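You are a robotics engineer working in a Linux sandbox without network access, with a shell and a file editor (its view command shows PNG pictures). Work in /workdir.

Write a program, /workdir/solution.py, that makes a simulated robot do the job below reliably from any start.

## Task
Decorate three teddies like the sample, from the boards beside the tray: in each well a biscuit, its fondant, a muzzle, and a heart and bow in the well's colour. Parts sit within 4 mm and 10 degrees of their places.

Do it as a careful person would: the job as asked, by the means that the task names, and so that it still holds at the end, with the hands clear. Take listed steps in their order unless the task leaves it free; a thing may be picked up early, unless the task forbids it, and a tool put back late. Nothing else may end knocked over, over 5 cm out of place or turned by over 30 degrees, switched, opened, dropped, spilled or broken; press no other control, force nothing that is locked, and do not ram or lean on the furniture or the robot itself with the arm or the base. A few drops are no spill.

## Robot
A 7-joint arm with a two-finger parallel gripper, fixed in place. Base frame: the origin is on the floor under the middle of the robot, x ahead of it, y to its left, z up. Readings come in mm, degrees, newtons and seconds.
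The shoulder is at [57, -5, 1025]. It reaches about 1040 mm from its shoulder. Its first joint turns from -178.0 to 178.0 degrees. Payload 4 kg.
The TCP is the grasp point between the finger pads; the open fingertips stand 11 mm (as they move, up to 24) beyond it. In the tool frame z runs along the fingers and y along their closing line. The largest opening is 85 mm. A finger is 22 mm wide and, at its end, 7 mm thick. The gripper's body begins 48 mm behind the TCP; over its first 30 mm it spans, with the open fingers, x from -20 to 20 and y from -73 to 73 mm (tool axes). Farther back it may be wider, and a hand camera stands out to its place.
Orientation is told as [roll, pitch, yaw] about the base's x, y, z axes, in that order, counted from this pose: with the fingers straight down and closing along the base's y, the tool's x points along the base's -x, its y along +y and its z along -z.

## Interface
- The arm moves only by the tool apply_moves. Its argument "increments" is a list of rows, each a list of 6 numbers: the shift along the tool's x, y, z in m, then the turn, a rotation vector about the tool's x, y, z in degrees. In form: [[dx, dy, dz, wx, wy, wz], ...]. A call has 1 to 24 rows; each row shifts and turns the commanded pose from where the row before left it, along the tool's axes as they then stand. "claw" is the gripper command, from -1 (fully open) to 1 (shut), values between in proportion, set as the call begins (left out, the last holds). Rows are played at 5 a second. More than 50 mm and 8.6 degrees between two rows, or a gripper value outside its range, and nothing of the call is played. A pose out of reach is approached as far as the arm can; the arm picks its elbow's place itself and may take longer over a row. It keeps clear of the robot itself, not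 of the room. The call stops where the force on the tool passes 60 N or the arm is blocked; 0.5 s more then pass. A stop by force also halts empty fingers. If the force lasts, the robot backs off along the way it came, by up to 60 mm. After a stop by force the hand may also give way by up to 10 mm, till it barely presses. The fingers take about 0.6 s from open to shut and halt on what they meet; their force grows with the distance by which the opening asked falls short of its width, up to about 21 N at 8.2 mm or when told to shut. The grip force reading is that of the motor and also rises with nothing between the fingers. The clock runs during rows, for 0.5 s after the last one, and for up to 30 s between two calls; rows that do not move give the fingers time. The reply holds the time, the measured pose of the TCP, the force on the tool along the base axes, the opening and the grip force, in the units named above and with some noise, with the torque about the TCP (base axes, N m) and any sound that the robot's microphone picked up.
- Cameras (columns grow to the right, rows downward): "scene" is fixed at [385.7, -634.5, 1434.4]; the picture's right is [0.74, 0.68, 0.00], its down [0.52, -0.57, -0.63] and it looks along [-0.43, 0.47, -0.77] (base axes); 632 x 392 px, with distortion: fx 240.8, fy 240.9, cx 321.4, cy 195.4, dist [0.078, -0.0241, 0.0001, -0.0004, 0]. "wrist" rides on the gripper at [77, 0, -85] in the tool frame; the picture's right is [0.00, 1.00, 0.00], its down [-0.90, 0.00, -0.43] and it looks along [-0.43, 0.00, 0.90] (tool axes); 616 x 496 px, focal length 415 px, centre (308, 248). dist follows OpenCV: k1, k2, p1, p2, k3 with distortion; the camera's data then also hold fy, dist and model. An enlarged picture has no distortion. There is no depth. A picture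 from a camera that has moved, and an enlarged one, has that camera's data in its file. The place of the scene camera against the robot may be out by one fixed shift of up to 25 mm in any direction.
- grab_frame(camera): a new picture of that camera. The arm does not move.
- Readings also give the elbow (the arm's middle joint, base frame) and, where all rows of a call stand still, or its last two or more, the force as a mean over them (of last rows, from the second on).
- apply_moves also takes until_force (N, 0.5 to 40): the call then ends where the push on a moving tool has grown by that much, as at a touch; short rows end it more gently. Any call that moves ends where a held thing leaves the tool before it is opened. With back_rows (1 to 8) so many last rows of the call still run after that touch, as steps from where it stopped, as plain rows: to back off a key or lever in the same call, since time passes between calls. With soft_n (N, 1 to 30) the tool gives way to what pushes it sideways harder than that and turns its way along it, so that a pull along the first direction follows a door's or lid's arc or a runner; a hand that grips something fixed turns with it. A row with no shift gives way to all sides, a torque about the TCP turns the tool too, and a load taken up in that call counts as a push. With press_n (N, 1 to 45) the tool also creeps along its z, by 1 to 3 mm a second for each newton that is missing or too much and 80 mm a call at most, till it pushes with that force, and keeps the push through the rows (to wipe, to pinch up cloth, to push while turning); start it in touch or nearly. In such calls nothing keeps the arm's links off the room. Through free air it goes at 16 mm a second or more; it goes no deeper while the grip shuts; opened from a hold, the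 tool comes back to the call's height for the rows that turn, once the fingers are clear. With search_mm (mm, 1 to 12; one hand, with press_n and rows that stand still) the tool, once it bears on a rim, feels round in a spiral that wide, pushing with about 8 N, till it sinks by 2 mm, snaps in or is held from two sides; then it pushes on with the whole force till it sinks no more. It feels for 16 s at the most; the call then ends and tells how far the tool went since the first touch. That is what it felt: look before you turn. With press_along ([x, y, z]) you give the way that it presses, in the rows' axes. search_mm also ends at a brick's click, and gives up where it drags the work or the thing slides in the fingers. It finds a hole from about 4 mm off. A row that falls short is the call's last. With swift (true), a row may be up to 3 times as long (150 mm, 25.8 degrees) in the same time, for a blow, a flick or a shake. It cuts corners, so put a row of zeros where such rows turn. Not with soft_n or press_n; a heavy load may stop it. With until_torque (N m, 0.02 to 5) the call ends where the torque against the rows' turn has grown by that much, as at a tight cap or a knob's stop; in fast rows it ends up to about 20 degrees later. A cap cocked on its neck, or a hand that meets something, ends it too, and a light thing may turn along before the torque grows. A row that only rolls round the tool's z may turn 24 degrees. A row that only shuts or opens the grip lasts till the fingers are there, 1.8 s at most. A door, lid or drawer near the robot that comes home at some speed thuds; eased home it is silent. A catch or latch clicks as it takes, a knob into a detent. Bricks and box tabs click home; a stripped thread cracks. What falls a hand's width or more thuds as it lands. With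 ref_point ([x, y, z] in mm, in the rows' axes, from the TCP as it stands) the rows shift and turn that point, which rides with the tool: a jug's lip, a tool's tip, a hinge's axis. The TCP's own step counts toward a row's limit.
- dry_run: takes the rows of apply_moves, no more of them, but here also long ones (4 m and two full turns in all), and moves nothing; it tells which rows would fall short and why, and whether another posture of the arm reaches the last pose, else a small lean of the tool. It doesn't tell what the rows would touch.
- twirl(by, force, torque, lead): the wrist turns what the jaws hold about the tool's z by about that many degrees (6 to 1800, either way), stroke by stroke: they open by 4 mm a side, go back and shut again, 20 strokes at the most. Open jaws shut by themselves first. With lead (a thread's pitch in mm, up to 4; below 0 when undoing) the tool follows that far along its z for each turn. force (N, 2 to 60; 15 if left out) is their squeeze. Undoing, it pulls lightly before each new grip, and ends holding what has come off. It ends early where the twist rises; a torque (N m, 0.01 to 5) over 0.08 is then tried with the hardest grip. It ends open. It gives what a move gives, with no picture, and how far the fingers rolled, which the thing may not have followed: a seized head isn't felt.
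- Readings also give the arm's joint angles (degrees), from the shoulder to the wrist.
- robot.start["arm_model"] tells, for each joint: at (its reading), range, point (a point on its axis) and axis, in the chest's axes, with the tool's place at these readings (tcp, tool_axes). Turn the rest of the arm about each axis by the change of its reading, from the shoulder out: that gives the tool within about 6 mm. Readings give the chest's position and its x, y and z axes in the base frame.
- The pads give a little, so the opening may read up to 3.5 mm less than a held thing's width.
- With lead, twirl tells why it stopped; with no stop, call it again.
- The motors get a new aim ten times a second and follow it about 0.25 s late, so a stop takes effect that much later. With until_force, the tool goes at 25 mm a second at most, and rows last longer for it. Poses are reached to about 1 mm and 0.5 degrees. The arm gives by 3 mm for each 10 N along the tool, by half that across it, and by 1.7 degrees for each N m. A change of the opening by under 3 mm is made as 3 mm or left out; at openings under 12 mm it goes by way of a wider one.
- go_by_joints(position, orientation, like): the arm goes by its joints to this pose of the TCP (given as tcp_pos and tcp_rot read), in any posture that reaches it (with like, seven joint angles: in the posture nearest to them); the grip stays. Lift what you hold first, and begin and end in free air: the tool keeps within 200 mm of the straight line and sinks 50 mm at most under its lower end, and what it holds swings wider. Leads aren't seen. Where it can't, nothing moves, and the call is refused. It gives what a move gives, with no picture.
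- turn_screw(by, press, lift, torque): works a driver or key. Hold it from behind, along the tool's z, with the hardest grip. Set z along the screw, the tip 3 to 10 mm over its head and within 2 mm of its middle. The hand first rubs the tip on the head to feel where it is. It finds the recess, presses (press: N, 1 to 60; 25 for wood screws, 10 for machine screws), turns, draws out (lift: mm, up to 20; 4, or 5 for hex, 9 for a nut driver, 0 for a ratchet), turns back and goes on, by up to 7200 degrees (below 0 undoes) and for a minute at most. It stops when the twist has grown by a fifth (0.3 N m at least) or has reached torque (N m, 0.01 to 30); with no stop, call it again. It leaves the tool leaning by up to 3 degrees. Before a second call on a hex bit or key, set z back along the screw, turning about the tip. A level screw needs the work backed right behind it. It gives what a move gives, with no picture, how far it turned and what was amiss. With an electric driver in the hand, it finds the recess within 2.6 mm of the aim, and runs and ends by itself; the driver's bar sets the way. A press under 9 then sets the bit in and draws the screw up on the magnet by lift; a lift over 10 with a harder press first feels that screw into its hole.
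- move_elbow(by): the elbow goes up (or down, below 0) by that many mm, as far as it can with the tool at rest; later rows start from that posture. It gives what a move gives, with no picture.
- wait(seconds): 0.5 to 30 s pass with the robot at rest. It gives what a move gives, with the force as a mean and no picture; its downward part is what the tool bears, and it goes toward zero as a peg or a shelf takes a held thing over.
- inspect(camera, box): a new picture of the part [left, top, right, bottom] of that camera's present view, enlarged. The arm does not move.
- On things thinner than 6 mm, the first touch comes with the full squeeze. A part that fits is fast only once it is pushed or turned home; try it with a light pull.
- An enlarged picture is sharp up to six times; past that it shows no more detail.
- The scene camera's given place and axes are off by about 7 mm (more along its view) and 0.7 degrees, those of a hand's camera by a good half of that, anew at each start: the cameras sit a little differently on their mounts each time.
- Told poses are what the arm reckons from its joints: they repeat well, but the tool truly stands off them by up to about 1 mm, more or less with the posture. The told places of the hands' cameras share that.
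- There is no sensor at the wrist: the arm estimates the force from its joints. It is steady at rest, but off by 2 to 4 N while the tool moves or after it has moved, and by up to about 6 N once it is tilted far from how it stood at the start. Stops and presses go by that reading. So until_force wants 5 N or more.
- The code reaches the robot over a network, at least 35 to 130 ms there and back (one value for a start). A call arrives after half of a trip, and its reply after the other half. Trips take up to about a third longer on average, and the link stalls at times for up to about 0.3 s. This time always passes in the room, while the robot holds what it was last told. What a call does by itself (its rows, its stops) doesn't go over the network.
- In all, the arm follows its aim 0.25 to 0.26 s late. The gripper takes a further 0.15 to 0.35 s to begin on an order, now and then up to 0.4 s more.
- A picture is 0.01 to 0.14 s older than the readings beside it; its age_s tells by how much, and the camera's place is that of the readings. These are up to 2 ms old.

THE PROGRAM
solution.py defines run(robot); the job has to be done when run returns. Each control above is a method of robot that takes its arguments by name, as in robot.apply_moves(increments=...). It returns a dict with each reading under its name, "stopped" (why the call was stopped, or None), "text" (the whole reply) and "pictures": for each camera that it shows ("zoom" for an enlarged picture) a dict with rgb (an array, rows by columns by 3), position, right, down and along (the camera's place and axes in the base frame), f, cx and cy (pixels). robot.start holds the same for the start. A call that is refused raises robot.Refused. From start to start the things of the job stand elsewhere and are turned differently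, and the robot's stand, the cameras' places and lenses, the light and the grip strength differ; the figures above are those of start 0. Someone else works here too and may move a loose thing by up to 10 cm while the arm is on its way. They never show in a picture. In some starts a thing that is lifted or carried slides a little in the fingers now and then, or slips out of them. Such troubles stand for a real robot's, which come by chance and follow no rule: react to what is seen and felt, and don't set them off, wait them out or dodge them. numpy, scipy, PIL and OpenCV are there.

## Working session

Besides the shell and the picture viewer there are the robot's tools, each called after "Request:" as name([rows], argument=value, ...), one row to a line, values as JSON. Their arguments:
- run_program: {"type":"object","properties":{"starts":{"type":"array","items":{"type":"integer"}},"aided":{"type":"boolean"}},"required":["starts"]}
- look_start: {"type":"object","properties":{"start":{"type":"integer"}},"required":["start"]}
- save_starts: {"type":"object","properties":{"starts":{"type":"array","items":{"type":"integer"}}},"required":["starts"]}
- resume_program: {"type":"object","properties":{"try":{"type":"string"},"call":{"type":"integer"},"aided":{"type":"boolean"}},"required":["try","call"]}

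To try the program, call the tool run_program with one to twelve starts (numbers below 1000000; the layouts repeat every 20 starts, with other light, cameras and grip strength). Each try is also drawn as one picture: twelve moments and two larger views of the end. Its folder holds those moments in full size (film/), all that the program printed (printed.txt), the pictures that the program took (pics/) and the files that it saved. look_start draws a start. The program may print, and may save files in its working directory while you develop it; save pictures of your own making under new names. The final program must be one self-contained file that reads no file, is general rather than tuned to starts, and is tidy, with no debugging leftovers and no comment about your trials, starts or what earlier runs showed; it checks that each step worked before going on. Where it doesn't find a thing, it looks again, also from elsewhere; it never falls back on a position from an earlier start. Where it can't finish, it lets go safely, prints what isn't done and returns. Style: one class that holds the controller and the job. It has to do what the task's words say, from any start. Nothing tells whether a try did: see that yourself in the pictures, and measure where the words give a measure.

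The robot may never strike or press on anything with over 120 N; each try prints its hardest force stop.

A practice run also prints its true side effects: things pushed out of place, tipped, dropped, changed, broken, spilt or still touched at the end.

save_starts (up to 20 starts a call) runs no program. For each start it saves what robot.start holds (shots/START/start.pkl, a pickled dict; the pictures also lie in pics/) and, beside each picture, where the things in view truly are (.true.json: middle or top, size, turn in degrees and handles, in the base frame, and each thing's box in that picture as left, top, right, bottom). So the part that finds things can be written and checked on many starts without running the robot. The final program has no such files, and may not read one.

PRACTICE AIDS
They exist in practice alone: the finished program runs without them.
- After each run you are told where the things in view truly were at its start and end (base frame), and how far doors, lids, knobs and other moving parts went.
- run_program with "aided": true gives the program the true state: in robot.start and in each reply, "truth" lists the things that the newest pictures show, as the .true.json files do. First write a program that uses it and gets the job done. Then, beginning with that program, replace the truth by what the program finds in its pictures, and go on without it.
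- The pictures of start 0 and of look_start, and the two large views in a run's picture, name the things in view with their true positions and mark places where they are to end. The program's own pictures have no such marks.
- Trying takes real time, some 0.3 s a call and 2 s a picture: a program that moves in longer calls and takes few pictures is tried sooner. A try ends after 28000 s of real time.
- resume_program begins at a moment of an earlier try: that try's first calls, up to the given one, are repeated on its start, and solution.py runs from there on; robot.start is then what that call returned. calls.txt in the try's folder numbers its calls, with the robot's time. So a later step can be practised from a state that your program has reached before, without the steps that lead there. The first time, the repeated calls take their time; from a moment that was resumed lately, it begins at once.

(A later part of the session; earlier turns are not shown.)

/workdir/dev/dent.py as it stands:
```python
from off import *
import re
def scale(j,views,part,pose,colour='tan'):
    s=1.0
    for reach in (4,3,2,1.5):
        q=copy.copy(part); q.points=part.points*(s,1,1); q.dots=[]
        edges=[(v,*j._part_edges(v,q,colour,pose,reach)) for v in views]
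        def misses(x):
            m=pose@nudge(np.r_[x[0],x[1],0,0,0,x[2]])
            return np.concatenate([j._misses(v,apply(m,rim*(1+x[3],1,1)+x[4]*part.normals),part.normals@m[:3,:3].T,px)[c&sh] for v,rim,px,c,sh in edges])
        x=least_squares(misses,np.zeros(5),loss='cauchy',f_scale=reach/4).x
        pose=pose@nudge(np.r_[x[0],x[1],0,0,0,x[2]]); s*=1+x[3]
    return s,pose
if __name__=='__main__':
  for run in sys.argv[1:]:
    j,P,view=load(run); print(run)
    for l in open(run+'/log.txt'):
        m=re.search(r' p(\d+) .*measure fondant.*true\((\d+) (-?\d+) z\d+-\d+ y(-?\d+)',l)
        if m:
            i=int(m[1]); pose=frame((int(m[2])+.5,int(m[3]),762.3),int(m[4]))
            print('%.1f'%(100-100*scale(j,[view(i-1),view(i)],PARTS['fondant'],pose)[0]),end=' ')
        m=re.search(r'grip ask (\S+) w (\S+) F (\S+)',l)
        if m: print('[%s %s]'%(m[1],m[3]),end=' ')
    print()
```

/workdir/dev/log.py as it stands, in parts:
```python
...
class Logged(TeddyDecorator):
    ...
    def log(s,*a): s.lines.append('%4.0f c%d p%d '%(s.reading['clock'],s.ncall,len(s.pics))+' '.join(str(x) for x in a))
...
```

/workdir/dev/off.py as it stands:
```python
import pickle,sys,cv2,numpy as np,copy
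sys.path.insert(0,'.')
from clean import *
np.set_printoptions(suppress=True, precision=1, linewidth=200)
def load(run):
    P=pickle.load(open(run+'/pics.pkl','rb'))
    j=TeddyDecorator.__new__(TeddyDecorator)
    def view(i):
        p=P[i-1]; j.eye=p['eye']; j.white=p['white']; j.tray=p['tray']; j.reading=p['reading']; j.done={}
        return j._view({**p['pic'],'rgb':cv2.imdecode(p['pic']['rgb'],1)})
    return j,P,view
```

```bash
cd /workdir; cat > dev/digest.py <<'EOF'
import sys,re
for run in sys.argv[1:]:
    print('==',run); line=''
    for l in open(run+'/log.txt'):
        m=re.match(r'\s*\d+ c\d+ p(\d+) (.*)',l); p,t=m[1],m[2].strip()
        tru=re.search(r'true\(\S+ \S+ z(\d+)-\d+ y\S+ t(\d+)',t)
        if t.startswith('FILL'):
            if line.count(' ')>1 and re.search('[DSx!?]',line.split(':',1)[1]): print(line)
            line=t[5:]+':'
        elif 'DROP' in t: line+=' D'
        elif 'SLIP' in t: line+=' S'
        elif 'stop touch' in t: line+=' T'
        elif '!! stop' in t: line+=' !'+t[8:30]
        elif 'measure' in t:
            e=re.search(r'measure \S+ \S+ (None|\(\S+ \S+ (\S+) y\S+ t(\S+)\))',t); d=re.search(r'\[(.*)\]',t)
            tr='(%d,t%s)'%(int(tru[1])-755,tru[2]) if tru else '()'
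            if e[1]=='None': line+=f' ?p{p}{tr}'
            elif d: d=[float(x) for x in d[1].split()]; line+=' =%.1f/%d'%((d[0]**2+d[1]**2)**.5,d[2])+(tr if tru and int(tru[2])>2 else '')
            elif tr!='(7,t0)': line+=f' p{p}{tr}'+('~t%d'%float(e[3]) if abs(float(e[3])-int(tru[2]))>3 else '') if tru else f' p{p}()'
        elif t.startswith('choose'):
            w=t.split()
            if w[1]!='0' or float(w[5])<3.9: line+=f' g{w[1]}/{w[5]}'
        elif 'pick failed' in t: line+=' x'
        elif 'reopened' in t: line+=' !reopen'+''.join(re.findall(r"\d|'\w\w",t)).replace("'",'')
        elif 'tray moved' in t: line+=' !tray'+t.split()[3]
        elif 'fill failed' in t: line+=' !FAIL'
    print(line)
EOF
python dev/digest.py runs/017_start{13,9} | cut -c1-520
```

```text
== runs/017_start13
2 biscuit: D p17(0,t0) =0.5/0
1 biscuit: D p25(4,t0) =0.4/0
0 biscuit: D p33(-6,t12) T x p36(-6,t11) g1/4.6 T x p39(-6,t11) g2/4.7 S x p42(-6,t11) g4/4.5 T x p45(-6,t11) g3/4.3 =0.5/0
0 fondant: D p53(-5,t12) g3/6.0 =1.1/0
1 fondant: D p61(6,t0) g2/4.0 =0.8/0
2 fondant: D =0.4/0
2 muzzle: D ?p79(0,t180) =0.9/0
1 muzzle: D ?p91(0,t180) ?p93(0,t180) ?p99(0,t180) ?p102(0,t180) ?p105(0,t180) ?p108(0,t180) ?p113(0,t180) ?p116(0,t180) ?p118(0,t180) ?p121(0,t180) ?p124(0,t180) !FAIL
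0 muzzle: ?p130(0,t180) ?p133(0,t180) ?p136(0,t180) ?p139(0,t180) ?p144(0,t180) ?p147(0,t180) ?p149(0,t180) ?p152(0,t180) ?p155(0,t180) !FAIL
0 heart: D p162(0,t0)~t10 g0/0.4 x p165(0,t0)~t9 g6/1.6 S x p168(0,t0) g4/2.4 !reach [450.4, 398.1, 8 !reach [442.9, 403.8, 8 !reach [437.4, 407.5, 8 !reach [432.7, 412.0, 7 !reach [426.6, 417.1, 7 ?p170(-6,t156) p175(-6,t156)~t23 g9/4.4 !tray4.4 =0.6/2(9,t180)
1 heart: D ?p190(-5,t0) p192(-5,t0) g4/4.6 =0.5/0
2 heart: D p202(-6,t23)~t0 ?p204(-8,t32) p209(-8,t32)~t26 g10/4.1 =0.1/3
0 bow: D p219(-5,t0) T x p222(-5,t0) g2/4.2 T x p225(-5,t0) g4/4.8 T x p228(-5,t0) g1/4.7 =2.0/0
1 bow: D p238(0,t0) g3/3.7 =1.5/0
2 bow: D p248(9,t0) g3/3.9 =0.7/0
0 muzzle: ?p263(0,t180) ?p266(0,t180) ?p269(0,t180) ?p272(0,t180) ?p277(0,t180) ?p280(0,t180) ?p282(0,t180) ?p285(0,t180) ?p288(0,t180) !FAIL
1 muzzle: ?p294(0,t180) ?p297(0,t180) ?p300(0,t180) ?p303(0,t180) ?p308(0,t180) ?p311(0,t180) ?p313(0,t180) ?p316(0,t180) ?p319(0,t180) !FAIL
0 muzzle: ?p331(0,t180) ?p334(0,t180) ?p337(0,t180) ?p340(0,t180) ?p345(0,t180) ?p348(0,t180) ?p350(0,t180) ?p353(0,t180) ?p356(0,t180) !FAIL
1 muzzle: ?p362(0,t180) ?p365(0,t180) ?p368(0,t180) ?p371(0,t180) ?p376(0,t180) ?p379(0,t180) ?p381(0,t180) ?p384(0,t180) ?p387(0,t180) !FAIL
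== runs/017_start9
2 biscuit: D p17(0,t0) S p20(4,t0) =0.5/0
1 biscuit: D p28(0,t9) S p31(4,t0) =0.4/0
0 biscuit: D p39(-6,t13) T x p42(-7,t13) g2/4.7 =0.2/0
0 fondant: S x g1/5.5 x g4/6.0 x g3/5.6 D ?p65(6,t0) =0.7/0
1 fondant: D p77(6,t0)~t13 g3/3.8 x p80(6,t0)~t9 g4/0.3 x p83(6,t0)~t9 g4/0.3 x p86(6,t0)~t10 g3/-0.2 x p89(6,t0)~t10 g2/-1.3 x p92(6,t0)~t11 g1/-2.4 x p95(6,t0)~t9 g4/-0.1 x p98(6,t0)~t9 g5/-2.3 x !FAIL
2 fondant: p101(6,t0)~t10 g3/0.6 x p104(6,t0)~t9 g4/0.0 x p107(6,t0)~t9 g4/0.2 x p110(6,t0)~t10 g3/1.5 x p113(6,t0)~t9 g1/-1.7 x p116(6,t0)~t9 g2/-2.0 x p119(6,t0)~t9 g5/-2.3 x p122(6,t0)~t9 g4/0.0 x p125(6,t0)~t10 g3/0.7 x !FAIL
0 muzzle: D p133(9,t0) =0.7/0
0 heart: D p143(-5,t0) g1/4.1 =1.3/5
0 bow: D p153(-5,t21)~t26 g3/4.5 =0.2/0
1 fondant: p160(6,t0)~t9 g4/0.5 x p163(6,t0)~t11 g3/2.2 x p166(6,t0)~t11 g3/1.3 x p169(6,t0)~t12 g4/1.4 x p172(6,t0)~t10 g2/-1.5 x p175(6,t0)~t12 g3/1.4 x p184(6,t0)~t13 g4/0.9 x ?p186(6,t0) p188(0,t0) g5/2.8 x p191(0,t0) g2/3.2 =0.3/0(5,t4) !FAIL
2 fondant: p197(5,t4) g3/4.0 D p200(9,t0) !trayinf !trayinf !trayinf =1.6/1(5,t5) p211(5,t5) g2/5.2 =1.5/0(5,t5) p217(5,t5) g2/5.3 =2.2/0(5,t5) p223(5,t5) g2/5.6 !trayinf !trayinf !trayinf =0.9/-1(5,t5) p237(5,t5) g2/5.0 T =0.6/0(6,t5) p243(6,t5) g2/4.9 !trayinf !trayinf !trayinf =1.8/-1(6,t5) p257(6,t5) g2/5.6 !trayinf !trayinf !trayinf =1.2/0(6,t4) p271(6,t4) g2/4.9 !trayinf !trayinf !trayinf T =0.9/0(6,t4) !FAIL
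1 fondant: ?p293(6,t0) p295(6,t4) g2/5.2 !trayinf !trayinf !trayinf =1.8/0(6,t4) p309(6,t4) g2/4.7 !trayinf !trayinf !trayinf =2.6/0(6,t4) p320(6,t4) g2/4.5 !trayinf !trayinf !trayinf =1.6/0(6,t4) p331(6,t4) g2/4.5 !trayinf !trayinf !trayinf =1.2/0(6,t4) p342(6,t4) g2/4.3 !trayinf !trayinf !trayinf =3.7/0(6,t4) p353(6,t4) g2/4.9 !trayinf !trayinf !trayinf T =3.1/0(6,t4) p364(6,t4) g2/5.0 !trayinf !trayinf !trayinf =2.5/0(6,t4) p375(6,t4) g2/4.4 !trayinf !trayinf !trayinf =2.8/0(6,t4) p386(6,t4) g2/4.6 !trayinf !tra
2 muzzle: D =0.9/0
2 heart: D p417(0,t180)~t0 g11/4.6 =0.4/-4(9,t180)
2 bow: D p427(0,t180)~t14 g0/0.6 x p430(0,t180)~t14 g5/1.3 x p433(0,t180)~t14 g2/0.1 x p436(0,t180)~t14 g4/0.9 x p439(0,t180)~t13 g0/-0.4 x p442(0,t180)~t14 g5/1.3 x p445(0,t180)~t14 g2/0.6 x p448(0,t180)~t14 g4/0.1 x !FAIL !reopen0fo0mu0he0bo
```

```bash
cd /workdir && awk '/FILL 0 fondant/{f=1} f' runs/017_start9/log.txt | grep -v locate | cut -c1-150 | head -30; python dev/dent.py runs/017_start9 | cut -c1-300; grep -h "grip ask" runs/017_start13/log.txt | awk '{printf "%s/%s/%s/%s ",$6,$8,$10,$12}'
```

```text
 258 c174 p45 FILL 0 fondant
 263 c178 p47  measure fondant None (621.0 229.0 762.3 y-48.5 t0.0) true(620 229 z762-766 y-49 t0) 
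 263 c178 p47   choose 0 tilt 0 overlap 6.0 twist 19
 270 c182 p47 !! stop SLIP [627.0, 233.5, 781.9] 35.6
 270 c182 p47   grip ask 35.5 w 35.6 F 0.9 overlap 5.6
 273 c184 p47 !!  pick failed fondant true(620 228 z762-766 y-49 t0)
 275 c186 p48 scan [627. 233.] [(675, 167), (729, 106), (622, 227)] true(620 228 z762-766 y-49 t0)
 279 c190 p50  measure fondant None (621.0 227.6 760.8 y-46.6 t7.1) true(620 228 z762-766 y-49 t0) 
 279 c190 p50   choose 1 tilt 7 overlap 5.5 twist 21
 286 c194 p50   grip ask 53.2 w 53.2 F 0.1 overlap 5.5
 289 c196 p50 !!  pick failed fondant true(620 228 z762-766 y-49 t0)
 291 c198 p51 scan [609. 221.] [(675, 167), (729, 106), (622, 227)] true(620 228 z762-766 y-49 t0)
 295 c202 p53  measure fondant None (621.2 227.6 760.9 y-46.5 t7.1) true(620 228 z762-766 y-49 t0) 
 295 c202 p53   choose 4 tilt 7 overlap 6.0 twist 73
 303 c206 p53   grip ask 65.4 w 66.0 F 2.1 overlap 5.3
 306 c208 p53 !!  pick failed fondant true(620 227 z762-766 y-49 t0)
 309 c210 p54 scan [621. 233.] [(675, 167), (729, 106), (622, 226)] true(620 227 z762-766 y-49 t0)
 313 c214 p56  measure fondant None (620.7 226.8 761.2 y-46.6 t6.8) true(620 227 z762-766 y-49 t0) 
 313 c214 p56   choose 3 tilt 7 overlap 5.6 twist -67
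 323 c219 p56   grip ask 53.4 w 54.8 F 6.8 overlap 5.3
 328 c222 p56 !! DROP (0, 'fondant')
 328 c222 p56 !!  put failed fondant true(481 364 z761-764 y-47 t0)
 332 c224 p57 scan [449. 395.] [(675, 167), (729, 106), (481, 365)] true(481 364 z761-765 y-47 t0)
 346 c240 p65 !!  measure fondant None None true(481 364 z761-765 y-47 t0) 
 351 c244 p67  measure fondant None (675.0 167.2 762.3 y-48.4 t0.0) true(674 167 z762-765 y-49 t0) 
 351 c244 p67   choose 0 tilt 0 overlap 6.0 twist 26
 357 c248 p67   grip ask 35.5 w 38.0 F 11.5 overlap 5.8
 366 c252 p68   held fondant [-0.3 -0.7  0.  -0. ] (382.7 460.8 779.5 y-46.6 t0.1) true(382 460 z779-783 y-47 t0) w 38.0
 376 c261 p70  measure fondant 0 (383.5 461.3 761.3 y-47.3 t0.0) true(383 461 z761-764 y-47 t0) [-0.   0.7 -0.7]
 376 c261 p70 FILL 1 fondant
runs/017_start9
[37.6 25.9] [37.6 21.8] [37.6 26.0] [37.6 22.0] [37.6 26.7] [37.6 24.8] [37.6 21.0] [37.6 0.1] [55.4 19.3] -0.4 [35.5 0.9] 9.4 [53.2 0.1] 9.7 [65.4 2.1] 9.4 [53.4 6.8] 10.4 -0.1 [35.5 11.5] -0.8 0.1 [35.5 11.4] 10.4 [53.4 0.1] 10.6 10.6 10.5 10.6 10.5 10.4 10.6 10.5 10.5 10.5 10.6 10.7 10.7 10.5 10.
37.6/42.3/13.5/5.2 37.6/42.8/13.1/4.9 37.6/42.3/14.4/5.0 37.6/42.8/15.0/4.7 37.6/42.3/14.1/4.4 37.6/37.2/0.7/0.2 55.4/57.6/6.5/0.5 55.4/59.2/10.3/4.0 35.5/38.4/7.3/5.8 53.4/55.3/6.2/5.4 35.5/38.4/9.1/5.9 53.4/55.6/5.1/3.7 35.5/38.4/9.0/6.0 35.5/38.4/8.6/5.8 9.1/13.3/11.2/6.0 9.1/11.2/22.5/5.2 9.1/13.3/12.2/5.9 14.3/18.0/11.6/4.5 13.0/11.2/0.1/0.9 14.3/18.0/11.1/2.1 12.5/16.3/12.2/3.5 14.3/18.0/11.4/5.2 14.3/18.0/11.6/4.2 14.3/18.0/10.9/5.2 14.3/15.6/0.1/3.6 13.0/16.8/11.2/3.8 16.4/19.6/11.8/5.3 5.4/9.2/14.6/4.7 16.4/20.1/10.8/5.2 5.4/9.2/14.4/3.8 16.4/19.6/11.4/5.3 5.4/9.2/14.5/3.6 
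```

```bash
cd /workdir && ls && cat mk.sh && wc -l src/*.py dev/*.py && cat src/1_head.py src/2_const.py
```

```text
clean.py
dev
mk.sh
pics
runs
shots
solution.py
src
src_v1
start0
summ.py
summ2.py
#!/bin/sh
cat src/1_head.py src/2_const.py src/3_job.py > clean.py
if [ "$1" = clean ]; then cp clean.py solution.py; else cat clean.py dev/log.py $1 > solution.py; fi
python -c "import solution"
    81 src/1_head.py
   199 src/2_const.py
   738 src/3_job.py
    68 dev/base.py
    21 dev/crop.py
    24 dev/dent.py
    27 dev/digest.py
    14 dev/drop.py
    24 dev/explore1.py
    24 dev/explore2.py
    51 dev/explore3.py
    31 dev/explore4.py
    34 dev/explore5.py
    28 dev/explore6.py
    24 dev/explore7.py
    28 dev/explore8.py
    54 dev/geo.py
    55 dev/geo2.py
    94 dev/log.py
    15 dev/mont.py
    11 dev/off.py
     6 dev/show.py
    23 dev/t1.py
    16 dev/t2.py
    39 dev/t3.py
    22 dev/t4.py
    21 dev/t5.py
   104 dev/v1.py
    82 dev/v2.py
    37 dev/x1.py
    44 dev/x2.py
  2039 total
"""Decorates the three teddies in the tray like the sample.

The hand camera is calibrated on the tray, then every part is found by its outline and colour,
measured from two sides, carried to its well, set down and checked.  Units: mm, degrees, newtons.
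A pose is a 4 x 4 matrix.  A part's frame lies in the middle of its underside, with y towards
the teddy's head; the tray's frame lies on the floor of its wells.
"""
import itertools
from types import SimpleNamespace

import cv2
import numpy as np
from scipy.optimize import least_squares
from scipy.spatial.transform import Rotation


def frame(at=(0, 0, 0), yaw=0.0, pitch=0.0, roll=0.0):
    pose = np.eye(4)
    pose[:3, :3] = Rotation.from_euler('xyz', [roll, pitch, yaw], degrees=True).as_matrix()
    pose[:3, 3] = at
    return pose


def nudge(change):
    """The pose for a shift and a rotation vector."""
    pose = frame(change[:3])
    pose[:3, :3] = Rotation.from_rotvec(change[3:], degrees=True).as_matrix()
    return pose


def change_between(first, second):
    """The shift and rotation vector that lead from one pose to another, in the first's axes."""
    step = np.linalg.inv(first) @ second
    return np.r_[step[:3, 3], Rotation.from_matrix(step[:3, :3]).as_rotvec(degrees=True)]


def apply(pose, points):
    return np.asarray(points, float) @ pose[:3, :3].T + pose[:3, 3]


def raised(pose, by):
    return frame((0, 0, by)) @ pose


def wrap(angle, period=360.0):
    return (angle + period / 2) % period - period / 2


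def yaw_of(pose):
    return np.degrees(np.arctan2(pose[1, 0], pose[0, 0]))


def tilt_of(pose):
    return np.degrees(np.arccos(np.clip(pose[2, 2], -1, 1)))


def gap(first, second):
    """The distance between two poses as seen from above."""
    return np.linalg.norm(first[:2, 3] - second[:2, 3])


def outline(half, spacing):
    """Evenly spaced points and outward normals of a mirrored shape, from its right half."""
    half = np.array(half, float)
    loop = np.vstack([half, half[-2::-1] * (-1, 1)])
    run = np.r_[0, np.cumsum(np.linalg.norm(np.diff(loop, axis=0), axis=1))]
    stations = np.linspace(0, run[-1], 2 * round(run[-1] / spacing / 2), endpoint=False)

    def at(s):
        return np.stack([np.interp(s % run[-1], run, loop[:, i]) for i in (0, 1)] + [0 * s], -1)

    normals = np.cross((0, 0, 1), at(stations + 0.7) - at(stations - 0.7))
    return at(stations), normals / np.linalg.norm(normals, axis=1, keepdims=True)


def sample(image, pixels):
    """Interpolated values of an image on a two-dimensional array of pixel positions."""
    grid = (pixels - 0.5).astype(np.float32)
    return cv2.remap(image, grid, None, cv2.INTER_LINEAR, borderMode=cv2.BORDER_CONSTANT)


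# The tray: three coloured panels in a row, each with a teddy-shaped well.
WELLS = ('pink', 'purple', 'green')
PITCH = 86.0
PANEL = (78.0, 92.0)
WELL_OFFSET = 4.0
SLAB = (270.0, 100.0)
RIM_HEIGHT = 4.0
TABLE_HEIGHT = -5.0

# Each loose part lies on a peg of its board.
PEG_HEIGHT = 7.0
LARGE_PEG = (22.0, 44.0)
SMALL_PEG = (9.0, 18.0)

# Colours as (log red/green, log blue/green), with the tray's white at zero.
COLOURS = {'pink': (0.53, 0.22), 'purple': (0.21, 0.44), 'green': (-0.35, -0.26),
           'yellow': (0.11, -0.75), 'golden': (0.25, -0.48), 'tan': (0.19, -0.24),
           'cream': (0.05, -0.10)}
SHADE_TINT = np.float32([0.06, -0.09, 0.0])

BISCUIT = [
    (0, 27.1), (3.7, 27), (6.6, 26.6), (9.3, 25.9), (10.7, 25.8), (12.6, 28.2), (13.9, 29.3),
    (15.4, 30), (16.4, 30.2), (18.6, 30), (20.4, 29), (21.5, 27.7), (22.4, 25.3), (22.5, 23.2),
    (22.2, 21.9), (20.7, 18.9), (20.7, 17.6), (21.2, 14.2), (21.2, 12.4), (20.9, 10.2),
    (19.7, 6.2), (18.8, 4.2), (17, 1.1), (16.5, -0.1), (18.2, -2.9), (21.6, -7.3), (23.3, -8.9),
    (26.6, -10.4), (28.5, -12.3), (29.3, -13.9), (29.9, -16), (30, -18.3), (29.1, -22.1),
    (27.1, -25.3), (24.3, -27.9), (21.6, -29.3), (19.1, -29.9), (16.2, -30.1), (13.4, -29.8),
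    (9.2, -28.8), (4.5, -29.9), (0, -30.2)]
FONDANT = [
    (0, 26.2), (4.9, 25.8), (9.5, 24.8), (11.1, 24.8), (12.1, 25.7), (13.5, 27.6), (14.4, 28.4),
    (15.8, 29), (16.8, 29.2), (18.5, 28.9), (19.7, 28.2), (20.5, 27.3), (21.4, 25.3),
    (21.6, 23.8), (21.2, 21.8), (19.7, 18.9), (20.2, 14.1), (20, 10.5), (18.7, 6.4), (17.4, 3.7),
    (16, 1.4), (15.6, -0.4), (16.4, -2.2), (21.2, -8.4), (22.6, -9.7), (25.9, -11.1),
    (27.9, -13.1), (29, -16.2), (29, -18.6), (28.4, -21.2), (27, -23.9), (24.7, -26.4),
    (21, -28.5), (18.4, -29.1), (16.3, -29.1), (14.3, -28.9), (10.6, -28), (9, -27.9),
    (4.8, -28.9), (0, -29.2)]
MUZZLE = [(7 * np.sin(a), 7 * np.cos(a)) for a in np.linspace(0, np.pi, 19)]
HEART = [
    (0, 5.5), (1.5, 7.2), (2.7, 8.1), (3.6, 8.5), (4.6, 8.6), (6.1, 8.5), (7.4, 7.9), (8.3, 7.2),
    (9.4, 5.2), (9.6, 4.1), (9.5, 2.3), (9.1, 1), (7.7, -1.4), (5.3, -4.3), (4.1, -5.5),
    (0.8, -8.4), (0, -8.7)]
BOW = [
    (0, 3.2), (1.3, 2.9), (2.3, 2.3), (4.7, 3.9), (7, 4.9), (8.3, 5.2), (9.3, 5), (9.8, 4.6),
    (10.4, 3.2), (10.6, 1.6), (10.6, -1.6), (10.4, -3.2), (9.8, -4.6), (9.3, -5), (8.3, -5.2),
    (7, -4.9), (4.7, -3.9), (2.3, -2.3), (1.3, -2.9), (0, -3.2)]


TEDDY_GRIPS = [(0, -17.5), (90, 17), (90, -17), (52, 0), (-52, 0)]
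EYES = [(-9.9, 16, 3.3), (9.9, 16, 3.3)]
FINGER_HALF_WIDTH = 11.0


def grip_across(points, turn, offset):
    """A grip on an outline: its frame (x along the closing line), width and contact points."""
    turned = apply(frame(yaw=-turn), points)
    strip = turned[abs(turned[:, 1] - offset) < FINGER_HALF_WIDTH]
    ends = strip[[strip[:, 0].argmin(), strip[:, 0].argmax()]]
    return SimpleNamespace(frame=frame(yaw=turn) @ frame((ends[:, 0].mean(), offset, 0)),
                           width=np.ptp(ends[:, 0]), contacts=apply(frame(yaw=turn), ends))


def part_type(name, half, colour, level, height, walls, period, depth, grips, dots=()):
    """A kind of part.  level: its underside's height in the well; walls: where its upright side
    begins and ends; period: the turn after which it looks the same; depth: how far the
    fingertips reach below it; grips: turns and offsets, the best first; dots: eyes or nose."""
    large = len(half) > 30
    points, normals = outline(half, 1.5 if large else 0.8)
    return SimpleNamespace(name=name, points=points, normals=normals, colour=colour, level=level,
                           height=height, walls=walls, period=period, depth=depth, dots=dots,
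                           large=large, radius=np.linalg.norm(points, axis=1).max(),
                           grips=[grip_across(points, *grip) for grip in grips])


def shifted(*grips):
    return [(turn, offset + shift) for shift in (0, -6, 6) for turn, offset in grips]


PARTS = {part.name: part for part in (
    part_type('biscuit', BISCUIT, 'golden', 0, 6, (0.5, 5), 360, -1, [(0, 8)] + TEDDY_GRIPS),
    part_type('fondant', FONDANT, 'tan', 6, 3, (0.3, 2.5), 360, 3, [(0, 7.5)] + TEDDY_GRIPS, EYES),
    part_type('muzzle', MUZZLE, 'cream', 9, 5, (0.5, 3.5), 0, 0.7,
              shifted(*((turn, 0) for turn in (0, 30, -30, 60, -60, 90))), [(0, 0, 5)]),
    part_type('heart', HEART, None, 9, 4.5, (0.5, 3.5), 360, 1,
              shifted((0, 2), (90, 0), (40, 0), (-40, 0))),
    part_type('bow', BOW, None, 9, 4, (0.5, 3), 180, 1, shifted((0, 0), (90, 0))))}
DECORATIONS = [PARTS[name] for name in ('muzzle', 'heart', 'bow')]

# The hand: how far the fingertips stand beyond the TCP at each opening, and the camera's mount.
OPENINGS = (0.0, 12.3, 20.4, 30.3, 44.4, 55.2, 70.5, 85.2)
TIPS = (23.7, 24.0, 23.7, 23.3, 21.7, 19.8, 16.0, 10.7)
FULL_OPEN = 85.0
CAMERA = (77.0, 0.0, -85.0)
CAMERA_LEAN = 25.5
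FINGER = [(x, y, z) for x in (-12, 12) for y, z in ((-0.7, 1), (8.5, 1), (-0.7, -40), (16, -40))]
LINKAGE = [(x, y, z) for x in (-19, 19) for y, z in ((3, -42), (24, -42), (3, -75), (45, -75))]
STILL = [np.zeros(6)]
SLACK = np.array([0.6, 0.6, 0.6, 0.25, 0.25, 0.25])
DOWN = np.diag([-1.0, 1.0, -1.0, 1.0])

# The fingers close in one go from a little wider than a part to well under its width: a first
# touch with an opening just under the width comes far harder and dents sugar.
CLEARANCE = 8.0
SQUEEZE = 4.8
LEAST_OVERLAP = 1.5

CARRY_HEIGHT = 21.0
SEATED = (2.7, 7.0)
ALLOWED = (3.5, 9.0)
ATTEMPTS = 9
ROUNDS = 3
MAP_REACH = 700

# The axes that a fit may change: a part lying flat, the tray, the tray and the camera's mount.
FLAT = (0, 1, 5)
TRAY = (0, 1, 3)
MOUNT = TRAY + (4, 5, 6, 7, 8, 9)

# Where to look for loose parts, in the tray's frame.
BOARDS = ((300, -10), (300, -140), (-300, -160), (-300, -45))
STATIONS = BOARDS + ((0, -40), (-300, 60), (300, 90), (440, -50), (130, -150), (-130, -150),
                     (-440, -70), (0, 110))


def tip_length(opening):
    return float(np.interp(opening, OPENINGS, TIPS))


def tool_pose(reply):
    roll, pitch, yaw = reply['tcp_rot']
    return frame(reply['tcp_pos'], yaw, pitch, roll) @ DOWN


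def rectangle(size):
    return np.array([(-1, -1, 0), (1, -1, 0), (1, 1, 0), (-1, 1, 0)]) * (*size, 0) / 2


def footprints(width, opening):
    """Points under both fingertips, in the tool's frame, on their way between two openings."""
    x, y = np.meshgrid(np.linspace(-1, 1, 9) * FINGER_HALF_WIDTH,
                       np.linspace(width / 2, opening / 2 + 7, 6))
    return np.dstack([np.r_[x, x], np.r_[y, -y], np.full((12, 9), tip_length(width))])


def grip_pose(pose, grip, depth, turn, lean):
    """The tool's pose for a grip on a part, leaning about the closing line."""
    tips = pose @ grip.frame @ frame((0, 0, -depth), turn, lean)
    return tips @ DOWN @ frame((0, 0, -tip_length(grip.width)))


def overlap(part, pose, grip, tool):
    """How far the fingertips reach down the part's sides."""
    tops = apply(np.linalg.inv(tool) @ pose, grip.contacts + (0, 0, part.height))
    return tip_length(grip.width) - tops[:, 2].max()


def turned_like(part, pose, yaw):
    """Of the poses in which a symmetrical part looks the same, the one nearest to a yaw."""
    off = wrap(yaw - yaw_of(pose))
    return pose @ frame(yaw=off - wrap(off, part.period) if part.period else off)


def likeness(colours, name):
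    return np.exp(-(np.linalg.norm(colours[..., :2] - COLOURS[name], axis=-1) / 0.14) ** 4)


def panel_edges():
    """Points on the panels' edges in the tray's frame, their normals and their panel's hue."""
    points, normals, hues = [], [], []
    for well, colour in enumerate(WELLS):
        for normal in np.array([(1, 0, 0), (-1, 0, 0), (0, 1, 0), (0, -1, 0)], float):
            for run in np.linspace(-0.85, 0.85, 15):
                side = (normal + run * np.cross((0, 0, 1), normal)) * (*PANEL, 0) / 2
                points.append(side + ((well - 1) * PITCH, 0, 0))
                normals.append(normal)
                hues.append(np.divide(COLOURS[colour], np.linalg.norm(COLOURS[colour])))
    return np.array(points), np.array(normals), np.array(hues)


def edge_field(colours, clear, step):
    """The direction of the edges in a top view, as doubled angles of up to unit length."""
    smooth = cv2.GaussianBlur(colours * np.float32([1, 1, 0.4]), (0, 0), 1.2)
    dy, dx = np.gradient(smooth, step, axis=(0, 1))
    weight = cv2.erode(clear.astype(np.uint8), np.ones((5, 5))) / ((dx ** 2 + dy ** 2).sum(-1) + 6e-4)
    field = np.dstack([(dx ** 2 - dy ** 2).sum(-1), (2 * dx * dy).sum(-1)])
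    return (field * weight[..., None]).astype(np.float32)


def stencils(part, yaw, step, half):
    """The turned part's body and the edge field of its outline, for matching in a top view."""
    def cells(points):
        return np.round(apply(frame(yaw=yaw), points)[:, :2] / step + half).astype(np.int32)

    body = cv2.fillPoly(np.zeros((2 * half + 1,) * 2, np.float32), [cells(part.points - part.normals)], 1)
    x, y, _ = apply(frame(yaw=yaw), part.normals).T
    rim = np.zeros(body.shape + (2,), np.float32)
    np.add.at(rim, tuple(cells(part.points).T[::-1]), np.c_[x ** 2 - y ** 2, 2 * x * y] / len(x))
    return body / body.sum(), rim
```

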